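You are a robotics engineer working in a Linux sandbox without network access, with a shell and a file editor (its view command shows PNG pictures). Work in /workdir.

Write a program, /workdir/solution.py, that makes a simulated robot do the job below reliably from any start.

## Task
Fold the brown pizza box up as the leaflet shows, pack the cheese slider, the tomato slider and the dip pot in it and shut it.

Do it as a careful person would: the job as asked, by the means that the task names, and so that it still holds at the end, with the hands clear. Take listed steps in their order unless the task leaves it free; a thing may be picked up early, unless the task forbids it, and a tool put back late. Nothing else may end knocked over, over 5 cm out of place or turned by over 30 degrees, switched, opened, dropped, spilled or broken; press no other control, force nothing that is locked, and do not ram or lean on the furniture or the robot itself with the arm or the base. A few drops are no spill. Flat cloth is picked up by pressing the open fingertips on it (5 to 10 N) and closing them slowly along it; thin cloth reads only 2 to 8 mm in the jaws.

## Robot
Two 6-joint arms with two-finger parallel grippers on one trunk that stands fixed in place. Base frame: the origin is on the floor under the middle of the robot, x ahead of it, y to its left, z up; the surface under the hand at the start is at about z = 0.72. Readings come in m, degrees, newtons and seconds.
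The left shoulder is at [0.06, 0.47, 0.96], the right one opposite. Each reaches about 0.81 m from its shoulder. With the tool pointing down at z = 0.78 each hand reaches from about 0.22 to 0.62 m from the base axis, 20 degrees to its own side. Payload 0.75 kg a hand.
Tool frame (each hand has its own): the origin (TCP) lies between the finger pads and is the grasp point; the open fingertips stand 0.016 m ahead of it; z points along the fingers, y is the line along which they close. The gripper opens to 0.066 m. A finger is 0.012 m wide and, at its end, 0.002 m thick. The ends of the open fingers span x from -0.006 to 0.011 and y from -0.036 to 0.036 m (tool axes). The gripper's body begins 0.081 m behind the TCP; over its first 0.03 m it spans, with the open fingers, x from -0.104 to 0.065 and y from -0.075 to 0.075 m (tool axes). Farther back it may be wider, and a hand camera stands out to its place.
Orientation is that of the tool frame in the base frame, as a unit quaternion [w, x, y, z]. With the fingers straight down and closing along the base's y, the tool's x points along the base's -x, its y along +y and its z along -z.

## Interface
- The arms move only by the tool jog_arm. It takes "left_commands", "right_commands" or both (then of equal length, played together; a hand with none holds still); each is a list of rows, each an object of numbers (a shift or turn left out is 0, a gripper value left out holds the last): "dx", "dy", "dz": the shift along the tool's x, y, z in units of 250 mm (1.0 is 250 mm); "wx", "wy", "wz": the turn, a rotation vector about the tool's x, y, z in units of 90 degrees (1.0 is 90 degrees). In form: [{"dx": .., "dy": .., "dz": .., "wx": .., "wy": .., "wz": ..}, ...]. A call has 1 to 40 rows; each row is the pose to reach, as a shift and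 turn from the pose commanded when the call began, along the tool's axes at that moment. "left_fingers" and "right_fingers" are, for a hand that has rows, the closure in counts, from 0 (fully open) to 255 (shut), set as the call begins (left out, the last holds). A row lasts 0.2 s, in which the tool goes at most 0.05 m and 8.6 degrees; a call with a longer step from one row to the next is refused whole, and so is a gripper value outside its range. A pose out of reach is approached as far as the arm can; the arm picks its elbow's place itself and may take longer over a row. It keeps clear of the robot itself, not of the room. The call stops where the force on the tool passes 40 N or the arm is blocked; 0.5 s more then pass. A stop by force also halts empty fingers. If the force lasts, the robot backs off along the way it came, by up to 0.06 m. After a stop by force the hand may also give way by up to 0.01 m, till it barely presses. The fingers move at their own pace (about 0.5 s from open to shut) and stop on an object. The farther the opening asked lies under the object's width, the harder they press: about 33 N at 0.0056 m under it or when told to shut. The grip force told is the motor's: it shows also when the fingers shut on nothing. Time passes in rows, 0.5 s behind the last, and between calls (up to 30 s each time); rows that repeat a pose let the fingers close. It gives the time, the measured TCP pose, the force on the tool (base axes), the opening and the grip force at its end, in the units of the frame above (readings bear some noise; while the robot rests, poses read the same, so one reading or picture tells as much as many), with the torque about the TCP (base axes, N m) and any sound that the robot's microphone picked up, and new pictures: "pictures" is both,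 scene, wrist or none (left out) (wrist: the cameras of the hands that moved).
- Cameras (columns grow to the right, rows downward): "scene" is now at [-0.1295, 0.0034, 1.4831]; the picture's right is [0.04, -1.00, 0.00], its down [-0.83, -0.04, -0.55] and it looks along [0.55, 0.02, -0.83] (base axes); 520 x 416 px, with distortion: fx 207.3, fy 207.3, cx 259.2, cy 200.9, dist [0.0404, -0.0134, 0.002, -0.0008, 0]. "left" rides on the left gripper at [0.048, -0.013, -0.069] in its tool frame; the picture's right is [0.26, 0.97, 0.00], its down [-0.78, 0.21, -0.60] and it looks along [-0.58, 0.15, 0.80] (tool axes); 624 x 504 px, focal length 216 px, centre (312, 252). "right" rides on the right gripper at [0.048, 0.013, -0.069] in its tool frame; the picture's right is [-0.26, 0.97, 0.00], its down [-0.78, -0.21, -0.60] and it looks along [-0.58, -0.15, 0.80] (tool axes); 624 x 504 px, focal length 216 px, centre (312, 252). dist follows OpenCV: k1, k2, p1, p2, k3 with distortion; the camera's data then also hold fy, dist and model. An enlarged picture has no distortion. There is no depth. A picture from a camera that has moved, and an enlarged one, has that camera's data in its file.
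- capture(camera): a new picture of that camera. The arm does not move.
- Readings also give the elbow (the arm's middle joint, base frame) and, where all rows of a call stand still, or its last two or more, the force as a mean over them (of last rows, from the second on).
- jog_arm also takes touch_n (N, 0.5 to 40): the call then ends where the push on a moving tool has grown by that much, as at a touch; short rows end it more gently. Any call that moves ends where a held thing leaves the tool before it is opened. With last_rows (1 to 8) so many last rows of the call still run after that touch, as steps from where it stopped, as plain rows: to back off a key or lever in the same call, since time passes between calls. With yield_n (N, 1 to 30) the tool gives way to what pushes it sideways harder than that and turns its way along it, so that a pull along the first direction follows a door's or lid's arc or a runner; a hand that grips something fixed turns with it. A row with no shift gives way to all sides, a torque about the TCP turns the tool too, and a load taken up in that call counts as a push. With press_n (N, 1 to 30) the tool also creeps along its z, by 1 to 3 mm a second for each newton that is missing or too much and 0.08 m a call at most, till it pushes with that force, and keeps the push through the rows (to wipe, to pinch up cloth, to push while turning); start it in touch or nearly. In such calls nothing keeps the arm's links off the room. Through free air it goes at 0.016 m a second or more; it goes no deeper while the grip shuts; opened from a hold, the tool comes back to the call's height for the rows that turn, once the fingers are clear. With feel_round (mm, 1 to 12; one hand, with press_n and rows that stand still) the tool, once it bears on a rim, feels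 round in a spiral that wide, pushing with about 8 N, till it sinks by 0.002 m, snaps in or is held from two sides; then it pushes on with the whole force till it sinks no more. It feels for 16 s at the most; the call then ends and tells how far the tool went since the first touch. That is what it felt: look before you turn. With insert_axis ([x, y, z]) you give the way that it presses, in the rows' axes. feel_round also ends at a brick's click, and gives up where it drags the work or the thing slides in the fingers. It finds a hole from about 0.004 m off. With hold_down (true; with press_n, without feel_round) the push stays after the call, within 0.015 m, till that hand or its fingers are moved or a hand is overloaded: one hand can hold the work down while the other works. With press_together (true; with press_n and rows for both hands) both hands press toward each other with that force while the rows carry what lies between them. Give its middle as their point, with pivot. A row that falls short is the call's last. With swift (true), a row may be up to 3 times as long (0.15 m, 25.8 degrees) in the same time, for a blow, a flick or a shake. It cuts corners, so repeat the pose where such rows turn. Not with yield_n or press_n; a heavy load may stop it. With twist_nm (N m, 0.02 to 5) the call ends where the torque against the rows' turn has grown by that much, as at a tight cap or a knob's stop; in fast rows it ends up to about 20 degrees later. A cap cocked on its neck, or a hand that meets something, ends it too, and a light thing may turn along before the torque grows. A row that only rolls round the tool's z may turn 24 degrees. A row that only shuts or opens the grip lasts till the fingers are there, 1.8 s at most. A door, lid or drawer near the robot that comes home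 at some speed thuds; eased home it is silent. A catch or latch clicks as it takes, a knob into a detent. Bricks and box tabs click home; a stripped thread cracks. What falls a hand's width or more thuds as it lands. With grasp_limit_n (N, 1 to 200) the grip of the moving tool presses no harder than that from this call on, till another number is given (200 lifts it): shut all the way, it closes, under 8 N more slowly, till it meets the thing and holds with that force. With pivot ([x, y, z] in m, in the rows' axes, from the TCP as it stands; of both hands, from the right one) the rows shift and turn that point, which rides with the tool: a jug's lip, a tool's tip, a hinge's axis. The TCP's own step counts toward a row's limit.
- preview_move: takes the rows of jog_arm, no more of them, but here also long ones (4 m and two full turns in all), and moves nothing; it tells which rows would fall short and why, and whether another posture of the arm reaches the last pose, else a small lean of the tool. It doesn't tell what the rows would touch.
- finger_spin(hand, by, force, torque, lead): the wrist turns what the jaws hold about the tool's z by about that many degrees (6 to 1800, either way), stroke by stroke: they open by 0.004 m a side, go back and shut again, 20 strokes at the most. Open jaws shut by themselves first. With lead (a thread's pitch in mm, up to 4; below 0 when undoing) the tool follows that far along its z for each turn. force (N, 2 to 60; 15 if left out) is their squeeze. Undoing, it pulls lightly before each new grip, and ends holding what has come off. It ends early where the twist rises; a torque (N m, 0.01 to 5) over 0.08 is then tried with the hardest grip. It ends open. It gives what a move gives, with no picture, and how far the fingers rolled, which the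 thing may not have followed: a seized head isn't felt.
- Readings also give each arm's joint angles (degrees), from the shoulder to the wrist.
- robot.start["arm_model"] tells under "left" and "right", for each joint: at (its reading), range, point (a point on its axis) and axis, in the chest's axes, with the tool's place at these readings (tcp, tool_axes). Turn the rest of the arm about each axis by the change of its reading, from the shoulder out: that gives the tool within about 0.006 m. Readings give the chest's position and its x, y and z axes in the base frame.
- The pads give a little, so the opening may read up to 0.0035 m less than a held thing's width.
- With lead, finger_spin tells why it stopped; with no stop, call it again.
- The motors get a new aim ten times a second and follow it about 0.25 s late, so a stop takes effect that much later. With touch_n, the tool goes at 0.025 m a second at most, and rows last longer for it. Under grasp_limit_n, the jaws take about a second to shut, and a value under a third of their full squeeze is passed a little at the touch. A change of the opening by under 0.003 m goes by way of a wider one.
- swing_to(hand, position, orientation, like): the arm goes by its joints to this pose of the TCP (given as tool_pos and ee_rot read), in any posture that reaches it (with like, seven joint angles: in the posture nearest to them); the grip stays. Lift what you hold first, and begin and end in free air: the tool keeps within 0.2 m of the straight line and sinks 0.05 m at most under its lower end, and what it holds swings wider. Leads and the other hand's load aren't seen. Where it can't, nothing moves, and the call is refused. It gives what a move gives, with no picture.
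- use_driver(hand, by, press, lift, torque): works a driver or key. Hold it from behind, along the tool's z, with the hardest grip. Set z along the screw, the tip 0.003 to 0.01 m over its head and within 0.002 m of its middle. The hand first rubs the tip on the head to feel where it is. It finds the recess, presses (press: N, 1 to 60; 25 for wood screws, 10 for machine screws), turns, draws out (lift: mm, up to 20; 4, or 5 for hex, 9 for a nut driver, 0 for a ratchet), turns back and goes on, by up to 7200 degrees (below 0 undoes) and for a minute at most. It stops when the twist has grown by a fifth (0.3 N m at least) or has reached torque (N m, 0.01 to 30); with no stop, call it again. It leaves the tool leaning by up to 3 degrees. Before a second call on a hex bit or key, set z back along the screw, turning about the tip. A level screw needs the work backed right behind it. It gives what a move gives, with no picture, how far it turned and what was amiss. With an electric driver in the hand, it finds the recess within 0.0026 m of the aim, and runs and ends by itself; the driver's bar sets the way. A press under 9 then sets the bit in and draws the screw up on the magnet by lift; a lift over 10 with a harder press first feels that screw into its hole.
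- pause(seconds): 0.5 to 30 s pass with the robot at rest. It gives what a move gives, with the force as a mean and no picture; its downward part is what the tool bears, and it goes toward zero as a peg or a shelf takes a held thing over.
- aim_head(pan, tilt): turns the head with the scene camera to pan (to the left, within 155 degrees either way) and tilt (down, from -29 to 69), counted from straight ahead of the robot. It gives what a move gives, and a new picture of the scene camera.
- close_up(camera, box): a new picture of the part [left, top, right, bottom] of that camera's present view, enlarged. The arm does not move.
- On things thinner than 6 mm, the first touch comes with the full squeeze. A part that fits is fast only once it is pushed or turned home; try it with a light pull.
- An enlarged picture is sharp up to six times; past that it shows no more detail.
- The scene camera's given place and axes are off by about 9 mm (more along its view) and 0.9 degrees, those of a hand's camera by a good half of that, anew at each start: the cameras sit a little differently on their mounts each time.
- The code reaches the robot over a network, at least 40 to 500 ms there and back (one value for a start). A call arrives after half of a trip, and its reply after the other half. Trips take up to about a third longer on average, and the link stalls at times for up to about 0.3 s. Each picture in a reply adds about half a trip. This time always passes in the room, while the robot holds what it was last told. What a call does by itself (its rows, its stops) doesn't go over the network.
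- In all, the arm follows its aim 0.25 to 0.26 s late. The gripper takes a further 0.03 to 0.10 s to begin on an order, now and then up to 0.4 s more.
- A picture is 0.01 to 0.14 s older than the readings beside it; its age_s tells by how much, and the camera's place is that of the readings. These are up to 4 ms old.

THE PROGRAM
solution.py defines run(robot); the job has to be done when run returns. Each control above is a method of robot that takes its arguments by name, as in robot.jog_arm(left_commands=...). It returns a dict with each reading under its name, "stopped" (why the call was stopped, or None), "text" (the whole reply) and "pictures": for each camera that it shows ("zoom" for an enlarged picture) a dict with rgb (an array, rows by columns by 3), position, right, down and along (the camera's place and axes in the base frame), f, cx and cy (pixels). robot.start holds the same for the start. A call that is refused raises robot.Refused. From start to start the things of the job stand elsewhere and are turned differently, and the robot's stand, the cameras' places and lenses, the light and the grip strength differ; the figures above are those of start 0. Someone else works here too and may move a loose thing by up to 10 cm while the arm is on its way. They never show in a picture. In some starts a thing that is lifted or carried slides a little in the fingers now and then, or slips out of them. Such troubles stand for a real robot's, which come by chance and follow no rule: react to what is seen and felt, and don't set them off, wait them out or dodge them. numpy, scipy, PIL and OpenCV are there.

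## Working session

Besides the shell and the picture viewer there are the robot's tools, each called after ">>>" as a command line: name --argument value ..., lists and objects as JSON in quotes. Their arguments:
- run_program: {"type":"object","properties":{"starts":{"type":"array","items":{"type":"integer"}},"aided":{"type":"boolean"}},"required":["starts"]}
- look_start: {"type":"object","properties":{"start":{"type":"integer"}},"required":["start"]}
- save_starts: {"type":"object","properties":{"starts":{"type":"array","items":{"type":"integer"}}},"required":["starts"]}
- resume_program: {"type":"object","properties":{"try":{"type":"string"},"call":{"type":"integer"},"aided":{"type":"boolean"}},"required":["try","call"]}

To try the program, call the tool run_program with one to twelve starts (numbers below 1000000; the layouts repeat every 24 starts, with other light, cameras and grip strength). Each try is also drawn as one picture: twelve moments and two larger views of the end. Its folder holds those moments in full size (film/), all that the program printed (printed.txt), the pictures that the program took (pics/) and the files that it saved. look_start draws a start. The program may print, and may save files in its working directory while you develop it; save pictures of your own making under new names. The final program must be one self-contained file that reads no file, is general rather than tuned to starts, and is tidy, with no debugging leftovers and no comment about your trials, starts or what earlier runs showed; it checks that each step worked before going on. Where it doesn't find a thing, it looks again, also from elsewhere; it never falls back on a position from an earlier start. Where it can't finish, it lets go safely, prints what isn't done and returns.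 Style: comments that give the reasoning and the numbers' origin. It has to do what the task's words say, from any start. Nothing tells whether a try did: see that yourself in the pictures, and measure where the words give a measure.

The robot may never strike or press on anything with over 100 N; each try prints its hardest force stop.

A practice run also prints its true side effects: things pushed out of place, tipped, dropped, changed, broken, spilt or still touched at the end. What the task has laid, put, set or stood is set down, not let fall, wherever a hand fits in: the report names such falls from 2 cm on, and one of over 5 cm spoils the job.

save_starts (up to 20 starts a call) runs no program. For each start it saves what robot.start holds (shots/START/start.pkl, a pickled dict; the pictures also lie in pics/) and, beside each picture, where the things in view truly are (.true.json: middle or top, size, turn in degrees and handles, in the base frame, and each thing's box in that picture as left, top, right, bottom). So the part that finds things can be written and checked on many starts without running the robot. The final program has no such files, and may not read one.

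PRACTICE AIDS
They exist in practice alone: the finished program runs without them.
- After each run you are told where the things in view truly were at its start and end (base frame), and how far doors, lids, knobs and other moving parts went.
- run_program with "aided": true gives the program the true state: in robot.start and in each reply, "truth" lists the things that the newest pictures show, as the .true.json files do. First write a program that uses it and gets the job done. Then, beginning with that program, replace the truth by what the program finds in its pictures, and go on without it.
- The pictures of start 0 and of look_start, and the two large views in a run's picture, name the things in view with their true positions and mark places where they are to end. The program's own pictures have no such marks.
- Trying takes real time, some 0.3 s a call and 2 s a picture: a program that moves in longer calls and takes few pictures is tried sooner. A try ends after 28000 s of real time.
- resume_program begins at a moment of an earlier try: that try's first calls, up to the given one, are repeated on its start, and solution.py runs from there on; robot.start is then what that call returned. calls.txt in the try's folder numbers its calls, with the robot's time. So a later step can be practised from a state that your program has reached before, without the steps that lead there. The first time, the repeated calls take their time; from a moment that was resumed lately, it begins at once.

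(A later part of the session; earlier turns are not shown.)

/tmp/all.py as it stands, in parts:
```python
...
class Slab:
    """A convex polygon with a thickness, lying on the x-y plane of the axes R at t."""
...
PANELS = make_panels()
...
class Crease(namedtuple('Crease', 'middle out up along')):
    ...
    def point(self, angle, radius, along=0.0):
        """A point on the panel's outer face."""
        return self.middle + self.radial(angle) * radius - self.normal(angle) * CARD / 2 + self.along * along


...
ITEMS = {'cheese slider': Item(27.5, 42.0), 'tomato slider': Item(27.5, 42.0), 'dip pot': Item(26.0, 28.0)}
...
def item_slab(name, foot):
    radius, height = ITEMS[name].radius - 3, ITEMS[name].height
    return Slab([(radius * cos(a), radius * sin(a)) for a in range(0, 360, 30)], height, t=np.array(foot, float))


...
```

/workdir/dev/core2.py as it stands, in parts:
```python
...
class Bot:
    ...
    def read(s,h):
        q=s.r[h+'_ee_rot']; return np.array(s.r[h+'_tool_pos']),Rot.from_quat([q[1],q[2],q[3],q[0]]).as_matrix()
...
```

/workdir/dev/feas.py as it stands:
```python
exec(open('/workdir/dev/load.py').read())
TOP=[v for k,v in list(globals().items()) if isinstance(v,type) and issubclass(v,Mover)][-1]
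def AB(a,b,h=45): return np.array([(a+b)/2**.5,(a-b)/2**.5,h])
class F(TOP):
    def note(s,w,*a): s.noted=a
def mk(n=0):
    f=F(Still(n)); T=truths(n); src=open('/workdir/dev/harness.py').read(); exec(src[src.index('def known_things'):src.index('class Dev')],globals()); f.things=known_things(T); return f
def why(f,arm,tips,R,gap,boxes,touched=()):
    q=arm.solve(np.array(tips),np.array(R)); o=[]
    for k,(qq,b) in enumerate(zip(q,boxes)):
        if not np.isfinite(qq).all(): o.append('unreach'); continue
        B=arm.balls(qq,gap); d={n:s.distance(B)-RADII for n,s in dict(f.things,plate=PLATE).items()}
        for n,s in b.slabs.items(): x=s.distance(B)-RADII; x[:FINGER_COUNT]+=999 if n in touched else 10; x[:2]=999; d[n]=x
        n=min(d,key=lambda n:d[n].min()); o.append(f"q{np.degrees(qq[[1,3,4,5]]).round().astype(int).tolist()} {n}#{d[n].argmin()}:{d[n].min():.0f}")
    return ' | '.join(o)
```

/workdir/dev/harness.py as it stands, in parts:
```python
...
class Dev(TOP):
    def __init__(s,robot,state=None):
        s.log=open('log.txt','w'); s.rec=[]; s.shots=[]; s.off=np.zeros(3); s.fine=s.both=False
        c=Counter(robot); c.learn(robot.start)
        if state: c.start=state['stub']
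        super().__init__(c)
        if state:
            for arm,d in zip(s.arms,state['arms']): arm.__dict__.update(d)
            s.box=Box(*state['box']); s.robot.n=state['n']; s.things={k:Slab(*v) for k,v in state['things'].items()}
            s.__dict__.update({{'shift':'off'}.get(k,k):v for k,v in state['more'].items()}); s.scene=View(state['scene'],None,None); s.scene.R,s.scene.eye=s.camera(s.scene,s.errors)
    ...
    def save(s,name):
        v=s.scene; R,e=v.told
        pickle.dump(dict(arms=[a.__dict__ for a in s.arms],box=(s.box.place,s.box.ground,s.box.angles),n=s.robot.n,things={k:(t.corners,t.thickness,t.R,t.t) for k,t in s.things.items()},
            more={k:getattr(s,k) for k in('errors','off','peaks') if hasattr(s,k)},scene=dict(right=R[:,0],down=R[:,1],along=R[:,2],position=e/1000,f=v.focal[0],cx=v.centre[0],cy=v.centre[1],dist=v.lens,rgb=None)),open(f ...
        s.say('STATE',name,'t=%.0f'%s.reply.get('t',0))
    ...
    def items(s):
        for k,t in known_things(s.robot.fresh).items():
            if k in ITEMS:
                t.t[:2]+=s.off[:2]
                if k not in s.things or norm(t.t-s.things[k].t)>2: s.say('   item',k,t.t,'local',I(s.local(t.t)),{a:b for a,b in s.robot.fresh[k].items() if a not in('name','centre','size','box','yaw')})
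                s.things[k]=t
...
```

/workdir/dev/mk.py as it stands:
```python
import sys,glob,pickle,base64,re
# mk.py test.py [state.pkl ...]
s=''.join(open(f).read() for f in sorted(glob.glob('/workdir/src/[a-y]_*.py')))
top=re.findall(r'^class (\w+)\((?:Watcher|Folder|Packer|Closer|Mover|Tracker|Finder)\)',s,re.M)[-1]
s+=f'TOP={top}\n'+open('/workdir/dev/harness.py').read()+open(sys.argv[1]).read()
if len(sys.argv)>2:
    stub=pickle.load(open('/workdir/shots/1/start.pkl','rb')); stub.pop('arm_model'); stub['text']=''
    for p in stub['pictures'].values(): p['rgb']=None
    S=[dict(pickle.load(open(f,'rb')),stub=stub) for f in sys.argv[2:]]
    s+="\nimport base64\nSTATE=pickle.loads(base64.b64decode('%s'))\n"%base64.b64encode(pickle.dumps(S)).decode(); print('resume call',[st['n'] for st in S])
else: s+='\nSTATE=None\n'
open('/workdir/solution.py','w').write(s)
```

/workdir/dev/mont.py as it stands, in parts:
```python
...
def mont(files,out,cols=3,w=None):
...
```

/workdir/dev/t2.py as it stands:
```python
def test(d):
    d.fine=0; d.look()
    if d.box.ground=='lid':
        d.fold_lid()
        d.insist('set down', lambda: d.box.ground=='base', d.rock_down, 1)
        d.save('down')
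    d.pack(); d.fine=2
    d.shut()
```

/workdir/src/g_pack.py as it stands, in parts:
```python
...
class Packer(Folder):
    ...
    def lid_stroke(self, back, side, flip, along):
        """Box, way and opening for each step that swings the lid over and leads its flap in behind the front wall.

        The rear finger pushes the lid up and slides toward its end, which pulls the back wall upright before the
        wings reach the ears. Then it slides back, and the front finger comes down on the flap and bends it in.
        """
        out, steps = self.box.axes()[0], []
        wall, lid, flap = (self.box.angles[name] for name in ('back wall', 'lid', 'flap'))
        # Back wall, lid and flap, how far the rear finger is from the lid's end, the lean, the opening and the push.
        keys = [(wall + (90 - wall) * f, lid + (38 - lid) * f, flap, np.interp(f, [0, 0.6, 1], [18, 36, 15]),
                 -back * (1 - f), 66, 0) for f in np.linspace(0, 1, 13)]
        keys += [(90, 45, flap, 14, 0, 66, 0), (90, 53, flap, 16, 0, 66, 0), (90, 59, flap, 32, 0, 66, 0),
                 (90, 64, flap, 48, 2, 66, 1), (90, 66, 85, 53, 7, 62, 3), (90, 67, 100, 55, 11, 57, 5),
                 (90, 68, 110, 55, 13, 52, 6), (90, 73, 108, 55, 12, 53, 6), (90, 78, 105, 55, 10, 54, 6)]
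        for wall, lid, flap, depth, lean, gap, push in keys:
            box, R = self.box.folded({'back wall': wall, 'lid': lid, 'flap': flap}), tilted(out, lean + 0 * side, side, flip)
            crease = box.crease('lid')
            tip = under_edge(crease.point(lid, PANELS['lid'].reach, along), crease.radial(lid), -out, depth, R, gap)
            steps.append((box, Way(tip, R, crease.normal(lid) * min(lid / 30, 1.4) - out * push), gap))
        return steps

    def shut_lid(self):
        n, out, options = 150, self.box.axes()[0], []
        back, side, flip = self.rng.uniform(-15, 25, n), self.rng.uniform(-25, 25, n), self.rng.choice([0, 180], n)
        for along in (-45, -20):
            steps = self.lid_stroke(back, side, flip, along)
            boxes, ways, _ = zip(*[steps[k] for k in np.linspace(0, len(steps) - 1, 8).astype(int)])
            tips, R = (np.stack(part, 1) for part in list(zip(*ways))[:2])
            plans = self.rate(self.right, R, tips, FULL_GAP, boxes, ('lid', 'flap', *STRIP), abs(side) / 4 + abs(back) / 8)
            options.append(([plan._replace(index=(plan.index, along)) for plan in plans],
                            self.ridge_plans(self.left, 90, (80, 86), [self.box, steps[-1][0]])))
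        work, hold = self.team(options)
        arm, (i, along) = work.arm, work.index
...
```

```bash
cd /workdir; sed -i 's/^PACKING_PLACE = .*/PACKING_PLACE = np.array([358.0, -100.0, 68.0])/' src/f_fold.py; python3 - <<'E'
p='/workdir/dev/harness.py'; s=open(p).read()
s=s.replace("s.things={k:Slab(*v) for k,v in state['things'].items()}","s.things={k:item_slab(k,np.r_[v[3][:2],max(v[3][2],723)]) if k in ITEMS else Slab(*v) for k,v in state['things'].items()}")
open(p,'w').write(s)
E
python3 dev/mk.py dev/t2.py runs/048_start20/state_wing-.pkl; time N=200 python3 dev/crash.py | cut -c1-350 | tail -n +14 | head -90
```

```text
resume call [298]
338 down [(array([520., -20.,  38.]), 30), (array([503.8, -28. ,  41. ]), 28), (array([479.5, -40. ,  45.5]), 21), (array([447.9, -56. ,  51.7]), 15), (array([421. , -93.8,  58.4]), 12), (array([386.5
338 hold 27 right
343   pinch r tip [49 -3 114] err [0 -6 0] ff [0 0 0] F [-0 -0 1] gap 2.0 grip 0.1
347 STATE down t=142
347 worth 148
347 carry cheese slider left 4 6 lean 34.999999999999986 slot [18. 25. 30.]
353   grasp l tip [212 -179 26] err [-8 -2 7] ff [0 0 0] F [0 1 0] gap 66.0 grip 0.0
354   shut l tip [212 -179 26] err [-8 -2 7] ff [0 0 0] F [0 1 0] gap 2.0 grip 0.0
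357   placed l tip [22 10 18] err [5 -4 -0] ff [0 0 0] F [0 1 0] gap 2.0 grip 0.0
359 STATE cheese t=174
359 worth 150
359 carry tomato slider left 16 16 lean 38.5 slot [-42. -25.  30.]
364   grasp l tip [308 -211 18] err [6 -2 2] ff [0 0 0] F [0 1 0] gap 66.0 grip 0.0
365   shut l tip [308 -211 18] err [6 -2 2] ff [0 0 0] F [0 1 0] gap 2.0 grip 0.0
368   placed l tip [-46 -30 15] err [0 0 -0] ff [0 0 0] F [0 1 0] gap 2.0 grip 0.0
370 STATE tomato t=201
370 worth 170
370 carry dip pot right 18 17 lean 21.0 slot [ 38. -50.  30.]
376   grasp r tip [156 -132 23] err [6 2 6] ff [0 0 0] F [-0 0 1] gap 66.0 grip 0.1
377   shut r tip [156 -132 23] err [6 2 6] ff [0 0 0] F [-0 0 1] gap 2.0 grip 0.1
380   placed r tip [47 -62 19] err [3 -7 4] ff [0 0 0] F [-0 0 1] gap 2.0 grip 0.1
382 STATE dip t=231
382 team 62 apart 30: r 18 at [-246 20] z [-17 13] | l 14 at [90 86] z [-9 -69]
389    r tip [-225 16 143] err [4 -4 5] ff [0 -0 0] F [-0 0 1] gap 66.0 grip 0.1
390    r tip [-183 17 172] err [3 -3 3] ff [0 -0 0] F [-0 0 1] gap 66.0 grip 0.1
391    r tip [-133 18 192] err [3 -2 4] ff [0 0 0] F [-0 0 1] gap 66.0 grip 0.1
392    r tip [-82 19 197] err [4 -1 4] ff [1 0 0] F [-0 0 1] gap 66.0 grip 0.1
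393    r tip [-34 20 202] err [4 -0 4] ff [1 -0 -0] F [-0 0 1] gap 66.0 grip 0.1
394    r tip [16 20 195] err [3 0 4] ff [1 -0 -1] F [-0 0 1] gap 66.0 grip 0.1
395    r tip [56 20 174] err [3 0 4] ff [1 -0 -1] F [-0 0 1] gap 66.0 grip 0.1
396    r tip [70 19 156] err [4 -1 4] ff [1 -0 -1] F [-0 0 1] gap 66.0 grip 0.1
397    r tip [60 16 130] err [-1 -4 -0] ff [1 -0 -1] F [-0 0 1] gap 66.0 grip 0.1
398    r tip [49 13 111] err [-3 -7 -1] ff [-0 -0 -1] F [-0 0 1] gap 66.0 grip 0.1
399    r tip [46 16 105] err [-2 -4 2] ff [-2 -0 -1] F [-0 0 1] gap 62.1 grip 0.1
400    r tip [39 15 100] err [-6 -5 1] ff [-4 0 -1] F [-0 0 1] gap 57.1 grip 0.1
401    r tip [35 14 98] err [-7 -6 1] ff [-5 0 -1] F [-0 0 1] gap 52.1 grip 0.1
402    r tip [41 16 85] err [-6 -4 -2] ff [-6 0 -1] F [-0 0 1] gap 52.9 grip 0.1
403    r tip [45 7 88] err [-5 -13 10] ff [-6 0 -1] F [-0 0 1] gap 53.9 grip 0.1
404    r tip [52 14 91] err [2 -6 13] ff [0 0 -1] F [-0 0 1] gap 66.0 grip 0.1
406    r tip [56 -26 63] err [-4 -6 -3] ff [0 0 -5] F [-0 0 1] gap 66.0 grip 0.1
407    r tip [54 -25 51] err [-6 -5 -7] ff [0 0 -10] F [-0 0 1] gap 66.0 grip 0.1
409    r tip [65 -29 95] err [5 -9 20] ff [0 0 0] F [-0 0 1] gap 66.0 grip 0.1
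410    r tip [64 -28 130] err [4 -8 20] ff [0 0 0] F [-0 0 1] gap 66.0 grip 0.1
410 END t=311

real	0m19.588s
user	0m19.169s
sys	0m0.584s
```

```bash
cd /workdir; python3 - <<'E'
p='src/g_pack.py'; s=open(p).read()
s=s.replace("crease.point(lid, PANELS['lid'].reach, along)","crease.point(lid, PANELS['lid'].reach, -along)").replace("for along in (-45, -20):","for along in (-30, 0):")
open(p,'w').write(s)
E
python3 dev/mk.py dev/t2.py runs/048_start20/state_wing-.pkl; N=200 python3 dev/crash.py | cut -c1-350 | grep "team\|END\|Err"
```

```text
resume call [298]
298 team 53 apart 54: r 20 at [-356 -32] z [26 26] | l 3 at [-180 -12] z [2 -70]
321 team 72 apart 30: l 12 at [-216 125] z [-26 -30] | r 29 at [-236 -28] z [15 17]
382 team 67 apart 58: r 21 at [-247 -30] z [-17 1] | l 16 at [90 86] z [-11 -62]
410 END t=309
```

>>> resume_program --try "048_start20" --call 298 --aided true

```text
start 20: the program ran to its end; ended at 994 s after 152 calls; force stops 0; side effects: none; picture: runs/049_start20/film.png
truly, at the start (base frame, m): brown pizza box middle [0.327, -0.247, 0.721], turned 114.0 degrees; cheese slider middle [0.594, 0.038, 0.745], turned -45.0 degrees; brown pizza box inside top [0.325, -0.247, 0.723], turned 114.0 degrees; tomato slider middle [0.656, 0.101, 0.745], turned -5.0 degrees; dip pot middle [0.532, -0.024, 0.738], turned -45.0 degrees; brown pizza box front wall middle [0.436, -0.199, 0.721], turned to -0.0 degrees (shut 90.0, open 0.0); brown pizza box wall top middle [0.464, -0.186, 0.721], turned to -0.0 degrees (shut 90.0, open 0.0); brown pizza box right front ear middle [0.384, -0.086, 0.721], turned to -0.0 degrees (shut 90.0, open 0.0); brown pizza box right side middle [0.276, -0.133, 0.721], turned to 0.0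 degrees (shut 90.0, open 0.0); brown pizza box inner wall middle [0.492, -0.174, 0.721], turned to -0.0 degrees (shut 90.0, open 0.0); brown pizza box left front ear middle [0.484, -0.313, 0.721], turned to -0.0 degrees (shut 90.0, open 0.0); brown pizza box left side middle [0.377, -0.36, 0.721], turned to 0.0 degrees (shut 90.0, open 0.0); brown pizza box back wall middle [0.217, -0.295, 0.721], turned to -0.0 degrees (shut 90.0, open 0.0); brown pizza box left back ear middle [0.269, -0.408, 0.721], turned to 0.0 degrees (shut 90.0, open 0.0); order tray middle [0.594, 0.038, 0.724], turned -45.0 degrees; pizza box leaflet middle [0.449, -0.538, 0.853], turned -141.0 degrees
truly, at the end (base frame, m): brown pizza box middle [0.365, -0.112, 0.721], turned 160.0 degrees; brown pizza box right front ear middle [0.332, -0.006, 0.749], turned to 89.6 degrees (shut 90.0, open 0.0); brown pizza box wall top middle [0.395, -0.028, 0.777], turned to 80.2 degrees (shut 90.0, open 0.0); brown pizza box lid flap middle [0.393, -0.036, 0.757], turned to 88.4 degrees (shut 90.0, open 0.0); brown pizza box lid middle [0.363, -0.118, 0.778], turned to 91.3 degrees (shut 90.0, open 0.0); brown pizza box inner wall middle [0.394, -0.032, 0.751], turned to 99.0 degrees (shut 90.0, open 0.0); brown pizza box front wall middle [0.396, -0.025, 0.749], turned to 89.6 degrees (shut 90.0, open 0.0); brown pizza box left lid wing middle [0.449, -0.146, 0.757], turned to 94.2 degrees (shut 90.0, open 0.0); brown pizza box left side middle [0.456, -0.145, 0.749], turned to 89.2 degrees (shut 90.0, open 0.0); brown pizza box right lid wing middle [0.277, -0.083, 0.757], turned to 88.0 degrees (shut 90.0, open 0.0); brown pizza box right side middle [0.274, -0.079, 0.749], turned to 89.2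 degrees (shut 90.0, open 0.0); brown pizza box back wall middle [0.333, -0.199, 0.749], turned to 87.7 degrees (shut 90.0, open 0.0); brown pizza box right back ear middle [0.271, -0.172, 0.749], turned to 89.6 degrees (shut 90.0, open 0.0); order tray middle [0.595, 0.039, 0.724], turned -45.0 degrees; yellow t-shirt middle [0.71, -0.326, 0.764], its own corners (two of the hem, then the upper outer ends) [[0.649, -0.398, 0.723], [0.704, -0.305, 0.722], [0.744, -0.473, 0.732], [0.62, -0.332, 0.721]], the middle of its top edge [0.81, -0.27, 0.724], 12% lying open
truly, parts that move: brown pizza box front wall turns from 90 (shut) to 0 (open) degrees: -0 at the start, -0 to 90.5 on the way, 89.6 at the end; brown pizza box wall top turns from 90 (shut) to 0 (open) degrees: -0 at the start, -0 to 80.3 on the way, 80.2 at the end; brown pizza box right front ear turns from 90 (shut) to 0 (open) degrees: -0 at the start, -0 to 90 on the way, 89.6 at the end; brown pizza box right side turns from 90 (shut) to 0 (open) degrees: 0 at the start, 0 to 89.6 on the way, 89.2 at the end; brown pizza box inner wall turns from 90 (shut) to 0 (open) degrees: -0 at the start, -0 to 109.9 on the way, 99 at the end; brown pizza box left front ear turns from 90 (shut) to 0 (open) degrees: -0 at the start, -0 to 90.8 on the way, 89.6 at the end; brown pizza box left side turns from 90 (shut) to 0 (open) degrees: 0 at the start, 0 to 89.7 on the way, 89.2 at the end; brown pizza box back wall turns from 90 (shut) to 0 (open) degrees: -0 at the start, -0 to 90.5 on the way, 87.7 at the end
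Trouble on the way to fold the flap: the edge slipped off the finger
```

```bash
cd /workdir; cut -c1-210 $(ls -d runs/*|tail -1)/log.txt | grep -v "^ *\(File\|~\|\^\)"
```

```text
301    T look [496.1 -18.6  45.9]  BE+=90 BE-=90 BW=34 FW=90 IW=102 L=-1 S+=89 S-=89 WT=77 W+=1 W-=95
301    item cheese slider [592.7  39.4 724. ] local [109 -29 4] {'tilt': 0, 'foot_top_z': [0.724, 0.766]}
301 STATE wing- t=0
301 team 53 apart 54: r 20 at [-356 -32] z [26 26] | l 3 at [-180 -12] z [2 -70]
307 | left hand out of reach, approached as far as the arm can: row 8 (row 8: the arm would meet the robot's body; short by 0.012 m and 1.0 degrees)
308   lift r tip [-332 -39 34] err [9 -2 4] ff [9 -0 -3] F [-1 1 -4] gap 40.5 grip 0.0
308 miss fold the flap the edge slipped off the finger
312    T look [494.3 -16.5  45.8]  BE+=90 BE-=90 BW=34 FW=90 IW=102 L=-1 S+=89 S-=89 WT=77 W+=1 W-=95
312 team 55 apart 48: r 20 at [-355 -32] z [19 26] | l 5 at [-200 -12] z [-22 -68]
319   lift r tip [-342 -36 27] err [-1 0 -1] ff [9 0 -3] F [-13 -1 -2] gap 42.7 grip 5.4
324   flap r tip [-343 -32 18] err [-2 0 -3] ff [5 0 -1] F [-9 -3 -2] gap 42.6 grip 5.3
325   flap r tip [-287 -31 41] err [2 1 0] ff [5 -0 -2] F [-7 0 4] gap 41.0 grip 1.6
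331    T look [494.1 -16.6  46. ]  BE+=90 BE-=90 BW=33 F=71 FW=90 IW=102 L=-1 S+=89 S-=89 WT=77 W+=1 W-=95
331 STATE flap t=730
331 hold 29 right
336   pinch r tip [45 4 125] err [2 -4 2] ff [0 0 0] F [-1 1 1] gap 8.7 grip 15.8
342    T look [517.9 -20.5  38.1]  BE+=90 BE-=90 BW=34 FW=90 IW=101 L=-1 S+=89 S-=89 WT=78 W+=1 W-=95
342 team 78 apart 30: l 21 at [-216 125] z [-23 -32] | r 27 at [-236 -28] z [13 27]
349   lift l tip [-209 116 19] err [2 6 -11] ff [0 -9 -3] F [-2 7 -7] gap 41.7 grip 4.0
350   lift l tip [-203 111 32] err [8 1 -8] ff [0 -9 -3] F [0 4 -5] gap 41.4 grip 3.3
355   wing+ l tip [-216 114 15] err [0 4 -7] ff [0 -6 -1] F [-1 11 -2] gap 41.9 grip 4.7
356   wing+ l tip [-216 50 28] err [0 -0 -2] ff [0 -5 -6] F [-0 10 5] gap 40.5 grip 0.9
362    T look [518.8 -20.9  38. ]  BE+=90 BE-=90 BW=34 F=71 FW=90 IW=101 L=-1 S+=89 S-=89 WT=78 W+=86 W-=95
362 STATE wing+ t=800
362 down [(array([518.8, -20.9,  38. ]), 31), (array([502.7, -28.8,  41. ]), 31), (array([478.6, -40.7,  45.5]), 23), (array([448. , -56.8,  51.9]), 15), (array([415.1, -92. ,  60. ]), 12), (array([391. , -99.4
362 hold 27 right
367   pinch r tip [54 4 112] err [3 -1 -1] ff [0 0 0] F [3 0 1] gap 8.4 grip 23.1
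368 | heard: click, click
374    T look [ 362.  -111.7   70. ]  BE+=90 BE-=90 BW=34 FE+=90 FW=90 IW=99 L=-1 S+=89 S-=89 WT=80 W-=95
374    item dip pot [530.7 -22.6 724. ] local [141 -128 4] {'tilt': 0, 'foot_top_z': [0.724, 0.752]}
374 STATE down t=824
374 worth 149
374 carry cheese slider left 5 6 lean 34.999999999999986 slot [18. 25. 30.]
380   grasp l tip [214 -175 21] err [-5 1 1] ff [0 0 0] F [3 8 2] gap 65.9 grip 0.1
381   shut l tip [214 -178 23] err [-5 -2 3] ff [0 0 0] F [2 4 2] gap 52.8 grip 4.0
384   placed l tip [18 8 22] err [1 -5 4] ff [0 0 0] F [6 5 5] gap 52.6 grip 4.0
389    T look [ 362.1 -111.6   70.1]  BE+=90 BE-=90 BW=34 F=71 FE+=90 FW=90 IW=99 L=-1 S+=89 S-=89 WT=80 W+=86
389    item cheese slider [348.7 -84.6 723. ] local [21 22 3] {'tilt': 0, 'foot_top_z': [0.723, 0.765]}
389 STATE cheese t=858
389 worth 150
389 carry tomato slider left 16 16 lean 38.5 slot [-42. -25.  30.]
394   grasp l tip [296 -210 19] err [-2 -1 2] ff [0 0 0] F [1 8 2] gap 65.7 grip 0.1
395   shut l tip [297 -212 20] err [-2 -2 3] ff [0 0 0] F [2 6 2] gap 52.4 grip 2.9
398   placed l tip [-48 -31 20] err [-1 -1 5] ff [0 0 0] F [6 7 5] gap 51.5 grip 3.6
403    T look [ 362.  -111.7   70. ]  BE+=90 BE-=90 BW=34 FE+=90 FW=90 IW=99 L=-1 S+=89 S-=89 WT=80 W+=86 W-=95
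403    item tomato slider [ 371.7 -157.6  723. ] local [-40 -25 3] {'tilt': 0, 'foot_top_z': [0.723, 0.765]}
403 STATE tomato t=888
403 worth 171
403 carry dip pot right 18 18 lean 21.0 slot [ 38. -50.  30.]
409   grasp r tip [149 -134 17] err [1 -0 -0] ff [0 0 0] F [-9 6 2] gap 65.9 grip 0.0
410   shut r tip [150 -135 18] err [2 -2 0] ff [0 0 0] F [-6 1 1] gap 48.2 grip 4.7
413   placed r tip [46 -55 17] err [2 1 1] ff [0 0 0] F [-2 -0 1] gap 48.2 grip 4.9
418    T look [ 362.1 -111.8   70.1]  BE+=90 BE-=90 BW=34 FE-=90 FW=90 IW=99 S+=89 S-=89 WT=80 W-=95
418    item dip pot [418.7 -91.6 723. ] local [38 -46 3] {'tilt': 0, 'foot_top_z': [0.723, 0.751]}
418 STATE dip t=918
418 team 73 apart 56: r 26 at [-246 -30] z [-17 1] | l 17 at [90 80] z [-7 -64]
426   BW=41 L=-1 F=71 W+=86 W-=95 r tip [-230 -29 139] err [-2 1 -1] ff [0 0 0] F [-1 -0 -3] gap 65.9 grip 0.1
427   BW=53 L=1 F=71 W+=86 W-=95 r tip [-189 -28 170] err [-3 2 -0] ff [0 0 0] F [-3 3 -0] gap 65.9 grip 0.2
428   BW=66 L=3 F=71 W+=86 W-=95 r tip [-138 -29 189] err [-2 1 -1] ff [0 -0 0] F [-4 3 -0] gap 65.9 grip 0.0
429   BW=79 L=4 F=71 W+=86 W-=95 r tip [-88 -29 192] err [-2 1 -2] ff [1 0 0] F [-5 3 0] gap 65.9 grip 0.1
430   L=8 F=71 W+=86 W-=95 r tip [-40 -29 196] err [-2 1 -3] ff [1 0 -0] F [-7 2 -1] gap 65.9 grip 0.2
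431   L=28 F=71 W+=86 W-=95 r tip [10 -30 187] err [-2 0 -4] ff [1 -0 -1] F [-7 3 -2] gap 65.9 grip 0.1
432   L=45 F=71 W+=86 W-=95 r tip [51 -30 166] err [-2 -0 -4] ff [1 -0 -1] F [-9 3 -0] gap 65.9 grip 0.1
433   L=53 F=71 W+=87 W-=95 r tip [65 -31 150] err [-1 -1 -3] ff [1 -0 -1] F [-9 3 0] gap 65.9 grip 0.0
434   L=60 F=71 W+=87 W-=95 r tip [61 -31 127] err [-0 -1 -4] ff [1 0 -1] F [2 -1 2] gap 65.9 grip 0.0
435   L=65 F=75 W+=87 W-=95 r tip [51 -32 109] err [-2 -2 -2] ff [-0 0 -1] F [3 -1 3] gap 65.9 grip 0.1
436   L=72 F=93 W+=87 W-=95 r tip [43 -32 100] err [-5 -2 -3] ff [-2 -0 -1] F [-5 3 1] gap 62.3 grip 0.5
437   BW=86 L=73 W+=87 W-=95 r tip [38 -32 96] err [-7 -2 -2] ff [-4 0 -1] F [-5 3 2] gap 57.8 grip 0.8
438   BW=86 L=74 W+=87 W-=94 r tip [36 -32 94] err [-7 -2 -3] ff [-5 0 -1] F [-6 3 1] gap 52.4 grip 1.5
439   BW=88 L=76 W+=88 W-=94 r tip [40 -32 83] err [-7 -2 -4] ff [-6 -0 -1] F [-3 0 4] gap 54.0 grip 2.8
440   BW=87 L=82 W+=88 W-=94 r tip [43 -33 73] err [-7 -3 -5] ff [-6 0 -1] F [8 -1 1] gap 55.9 grip 3.7
441   BW=88 L=81 W+=88 W-=94 r tip [47 -34 73] err [-3 -4 -5] ff [0 0 -1] F [7 -3 -0] gap 65.9 grip 0.2
443   BW=90 L=89 W+=88 W-=94 r tip [54 -34 59] err [-6 -4 -7] ff [0 0 -5] F [-0 -0 3] gap 65.9 grip 0.5
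444   BW=90 L=90 W+=88 W-=94 r tip [56 -34 58] err [-4 -4 0] ff [0 0 -10] F [-2 2 15] gap 65.2 grip 0.1
446   BW=88 L=91 W+=88 W-=94 r tip [56 -35 71] err [-4 -5 -4] ff [0 0 0] F [1 0 -3] gap 65.9 grip 0.1
447   BW=88 L=91 W+=88 W-=94 r tip [57 -35 106] err [-3 -5 -4] ff [0 0 0] F [1 0 -2] gap 65.9 grip 0.0
450    T look [ 362.7 -111.4   69.9]  BE+=90 BE-=90 BW=88 F=88 FE+=90 FE-=90 FW=90 IW=99 L=91 S+=89 S-=89 WT=80 W+=88 W-=94
450 END t=993
```

View /workdir/runs/049_start20/film.png

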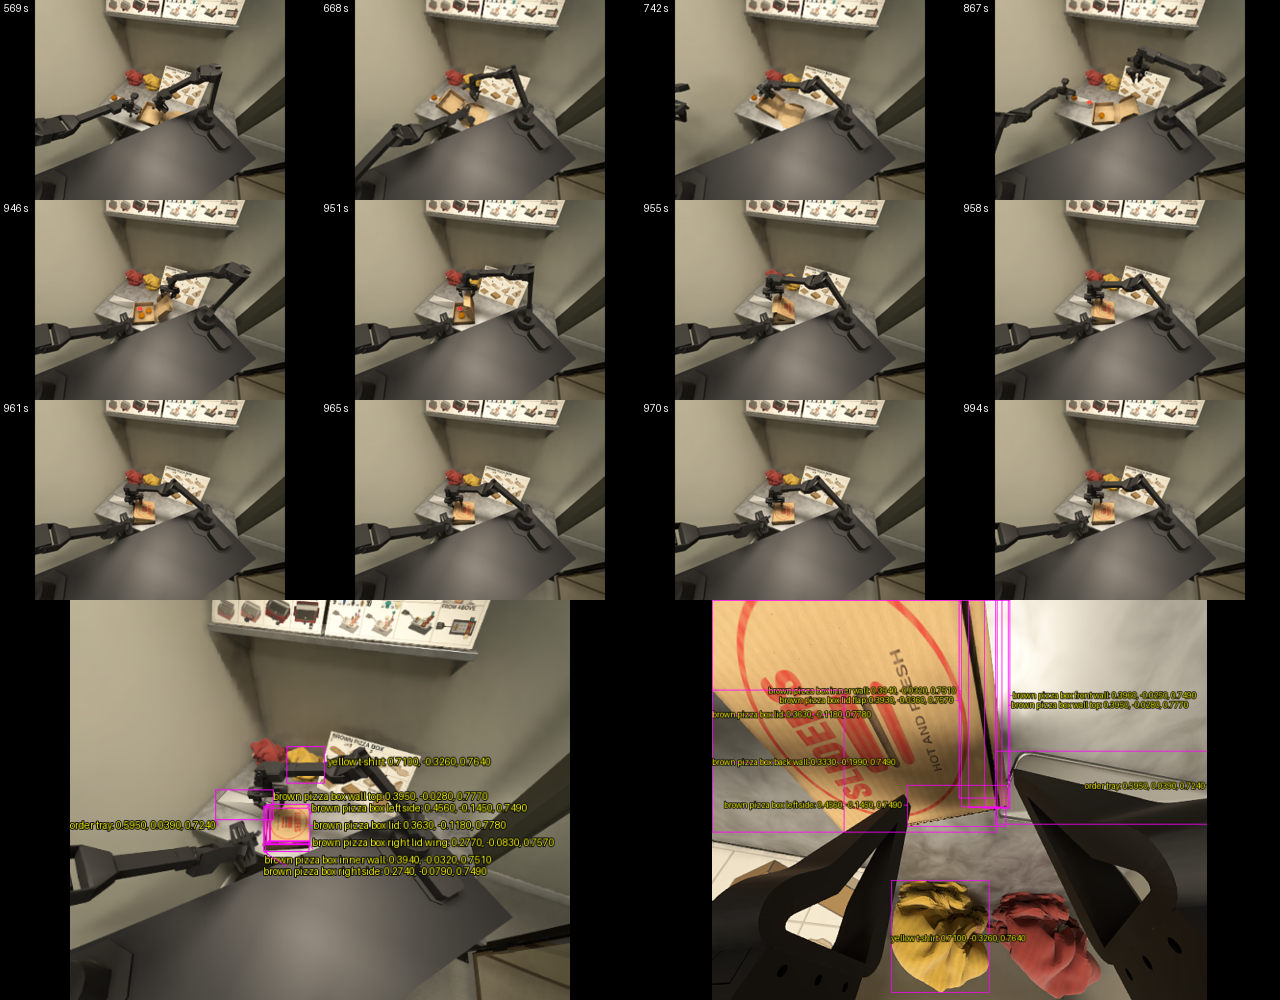

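```bash
cd /workdir; cat dev/shot.py dev/mont.py; for r in runs/0[34]*; do echo -n "$r:$(ls $r/pics | grep -c zoom.png) "; done; echo; grep "T look\|STATE" runs/037_start11/log.txt | cut -c1-150; ls runs/037_start11/pics | grep png | tr '\n' ' '
```

```text
exec(open('/workdir/dev/feas.py').read())
def shots(run,state=None):
    """list of (name, View, record) of a run, pictures matched to the harness' records in order"""
    run=glob.glob(f'/workdir/runs/{run}*')[0]; S=pickle.load(open(run+'/shots.pkl','rb')); files=sorted(glob.glob(run+'/pics/*.png'),key=lambda f:int(f.split('/')[-1].split('_')[0]))
    meta=[(f,json.load(open(f[:-4]+'.json'))) for f in files if os.path.exists(f[:-4]+'.json')]; w=F(Still(1)); out=[]; k=0
    st=sorted(glob.glob(run+'/state_*.pkl')) or [state]
    if st[0]:
        for a,d in zip(w.arms,pickle.load(open(st[0],'rb'))['arms']): a.mount=d['mount']
    for r in S:
        j=next((j for j in range(k,len(meta)) if np.allclose(meta[j][1]['position'],r['pic']['position'],atol=3e-4) and abs(meta[j][1]['f']-r['pic']['f'])<0.6 and np.allclose(meta[j][1]['along'],r['pic']['along'],atol=2e-3) and abs(meta[j][1]['cx']-r['pic']['cx'])<1),None)
        if j is None: continue
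        k=j+1; w.errors=r['errors']
        for a,q,g in zip(w.arms,r['read'],r['gaps']): a.read,a.gap,a.offsets=q,g,w.arm_errors(a,w.errors)[:6]
        out.append((meta[j][0].split('/')[-1][:-4],w.view(dict(r['pic'],rgb=np.array(Image.open(meta[j][0]).convert('RGB'))),{'left':w.left,'right':w.right}.get(r['arm'])),r))
    return w,out
def draw(view,lines,out=None,s=2,col=(0,255,0),im=None):
    if im is None: im=cv2.resize(view.rgb.astype(np.uint8),None,fx=s,fy=s,interpolation=cv2.INTER_CUBIC)
    for L in lines:
        P=np.concatenate([np.linspace(a,b,20) for a,b in zip(L,L[1:])]); P=P[(P-view.eye)@view.R[:,2]>10]
        if len(P): cv2.polylines(im,[np.clip((view.project(P)*s-.5)*8,-1e6,1e6).astype(np.int32)],False,col,1,cv2.LINE_AA,3)
    if out: Image.fromarray(im).save(out)
    return im
def wire(box): return [sl.world(np.c_[np.r_[sl.corners,sl.corners[:1]],np.full(len(sl.corners)+1,CARD)]) for sl in box.slabs.values()]
import os
import sys,numpy as np
from PIL import Image,ImageDraw
def mont(files,out,cols=3,w=None):
    ims=[Image.open(f).convert('RGB') for f in files]
    W=w or max(i.width for i in ims); ims=[i.resize((W,int(i.height*W/i.width)),Image.LANCZOS) for i in ims]; H=max(i.height for i in ims)
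    rows=(len(ims)+cols-1)//cols
    M=Image.new('RGB',(W*cols,H*rows))
    for k,(i,f) in enumerate(zip(ims,files)):
        ImageDraw.Draw(i).text((3,3),f.split('/')[-1],fill=(255,0,255))
        M.paste(i,(k%cols*W,k//cols*H))
    M.save(out)
if __name__=='__main__':
    mont(sys.argv[4:],sys.argv[1],int(sys.argv[2]),int(sys.argv[3]) or None)
runs/030_start1:14 runs/031_start1:8 runs/032_start1:1 runs/033_start1:15 runs/034_start1:10 runs/035_start1:2 runs/036_start1:2 runs/037_start1:18 runs/037_start11:18 runs/037_start20:15 runs/038_start20:4 runs/039_start20:1 runs/040_start20:2 runs/041_start20:1 runs/042_start20:2 runs/043_start20:2 runs/044_start20:3 runs/045_start20:2 runs/046_start20:2 runs/047_start20:3 runs/048_start20:11 runs/049_start20:11 
39 STATE cal t=68
52    T look [ 303.4 -190.4   51.2]  
64    T look [ 307.9 -190.5   46.4]  
82    T look [ 307.3 -189.7   46.2]  S-=2
100    T look [ 307.5 -190.7   46.2]  BE-=-13 FE-=-13 S-=87
110    T look [ 365.5 -232.1   46. ]  BE-=-13 FE-=-13 S-=87
128    T look [ 373.4 -241.6   45.3]  BE+=-1 BE-=-13 FE+=-1 FE-=-13 S+=81 S-=86
141    T look [ 373.9 -243.7   45.6]  BE+=-17 BE-=-12 FE+=-17 FE-=-13 S+=89 S-=86
141 STATE sides t=296
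151    T look [ 381.9 -207.7   47.3]  BE+=-17 BE-=-12 FE+=-17 FE-=-13 S+=88 S-=86
161    T look [ 382.5 -207.1   46.9]  BE+=-17 BE-=-12 FE+=-17 FE-=-13 S+=88 S-=86
176    T look [ 383.9 -208.4   47.4]  BE+=86 BE-=-12 FE+=-17 FW=-1 S+=86
186    T look [ 317.5 -186.7   43.7]  BE+=86 BE-=-12 FE+=-17 FE-=-12 S+=86 S-=86
201    T look [ 317.8 -186.    43.3]  BE+=86 BE-=-12 FE+=86 FE-=-12 S+=81 S-=86
216    T look [ 314.9 -184.1   42.6]  BE+=86 BE-=-12 FE+=86 FE-=87 S+=81 S-=87
231    T look [ 315.1 -184.1   42.7]  BE+=86 BE-=87 FE+=86 FE-=87 S-=86
231 STATE ears t=520
241    T look [ 318.3 -181.7   50.3]  BE+=86 BE-=87 FE+=86 FE-=87 S+=81 S-=86
258    T look [ 318.3 -181.3   50.4]  BE+=86 BE-=87 FE+=86 FE-=87 FW=14 IW=1 S+=81 S-=86 WT=41
275    T look [ 319.6 -180.2   50.5]  BE+=86 BE-=87 FE+=86 FE-=87 FW=10 IW=1 S+=81 S-=86 WT=36
000_left.png 000_right.png 000_scene.png 001_zoom.png 005_left.png 009_left.png 012_left.png 016_left.png 020_left.png 024_left.png 029_right.png 033_right.png 036_right.png 040_right.png 043_right.png 047_right.png 062_left.png 064_right.png 065_zoom.png 077_left.png 078_right.png 079_zoom.png 101_left.png 102_right.png 103_zoom.png 123_left.png 124_right.png 125_zoom.png 134_left.png 135_right.png 136_zoom.png 156_left.png 157_right.png 158_zoom.png 171_left.png 172_right.png 173_zoom.png 182_left.png 183_right.png 184_zoom.png 192_left.png 193_right.png 194_zoom.png 210_left.png 211_right.png 212_zoom.png 221_left.png 222_right.png 223_zoom.png 238_left.png 239_right.png 240_zoom.png 254_left.png 255_right.png 256_zoom.png 270_left.png 271_right.png 272_zoom.png 281_left.png 282_right.png 283_zoom.png 290_scene.png 291_scene.png 292_scene.png 293_scene.png 294_scene.png 295_scene.png 298_left.png 299_right.png 300_zoom.png 307_scene.png 308_scene.png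 309_scene.png 310_scene.png 311_scene.png 312_scene.png 315_left.png 316_right.png 317_zoom.png 
```

```bash
cd /workdir/runs/037_start11/pics; python3 /workdir/dev/mont.py /tmp/m.png 3 560 123_left.png 124_right.png 125_zoom.png 210_left.png 211_right.png 212_zoom.png 254_left.png 255_right.png 256_zoom.png 298_left.png 299_right.png 300_zoom.png; cd ../../049_start20/pics; ls | grep png | grep -v scene| tr '\n' ' '
```

```text
348_zoom.png 349_left.png 350_right.png 351_zoom.png 361_left.png 362_right.png 363_zoom.png 381_left.png 382_right.png 383_zoom.png 393_left.png 394_right.png 395_zoom.png 414_left.png 415_right.png 416_zoom.png 427_left.png 428_right.png 429_zoom.png 433_left.png 442_left.png 443_right.png 444_zoom.png 448_left.png 457_left.png 458_right.png 459_zoom.png 463_right.png 473_left.png 474_right.png 475_zoom.png 505_left.png 506_right.png 507_zoom.png 
```

View /tmp/m.png

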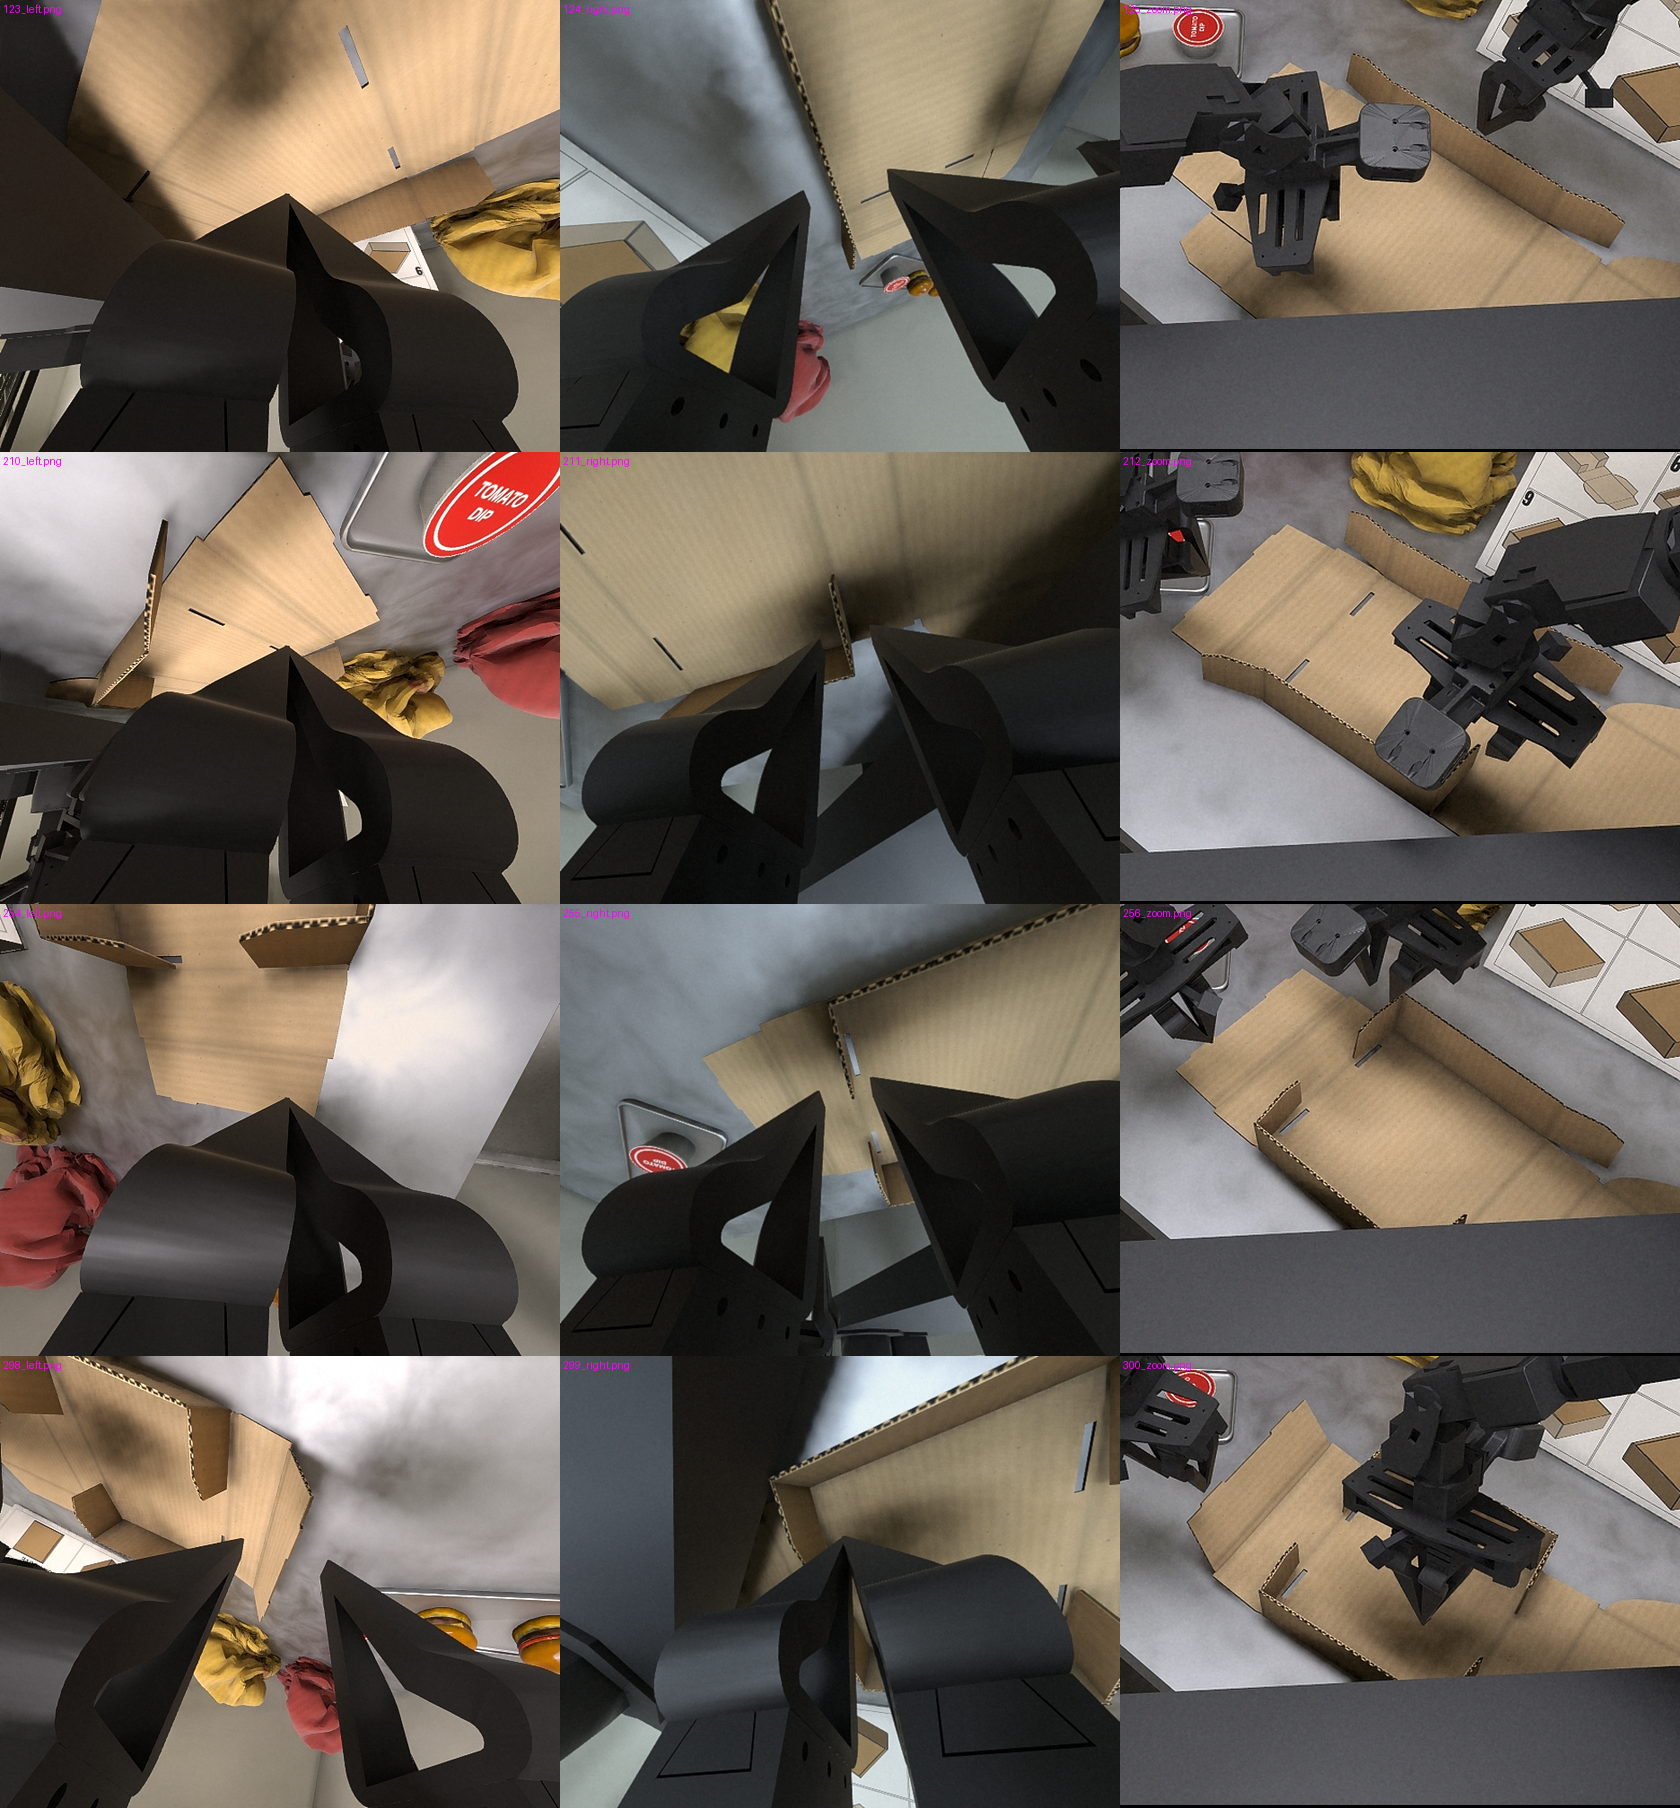

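```bash
cd /workdir/runs/049_start20/pics; python3 /workdir/dev/mont.py /tmp/m.png 3 600 433_left.png 448_left.png 463_right.png 473_left.png 474_right.png 475_zoom.png 414_left.png 415_right.png 416_zoom.png; cd /workdir; python3 - <<'E'
from PIL import Image
import sys; sys.path.insert(0,'dev')
from mont import mont
fs=[]
for n in (17,0,3,8,10,13):
    Image.open(f'shots/{n}/pics/000_scene.png').crop((90,130,400,290)).save(f'/tmp/s{n}.png'); fs.append(f'/tmp/s{n}.png')
mont(fs,'/tmp/m2.png',2,900)
E
```

```text
(no output)
```

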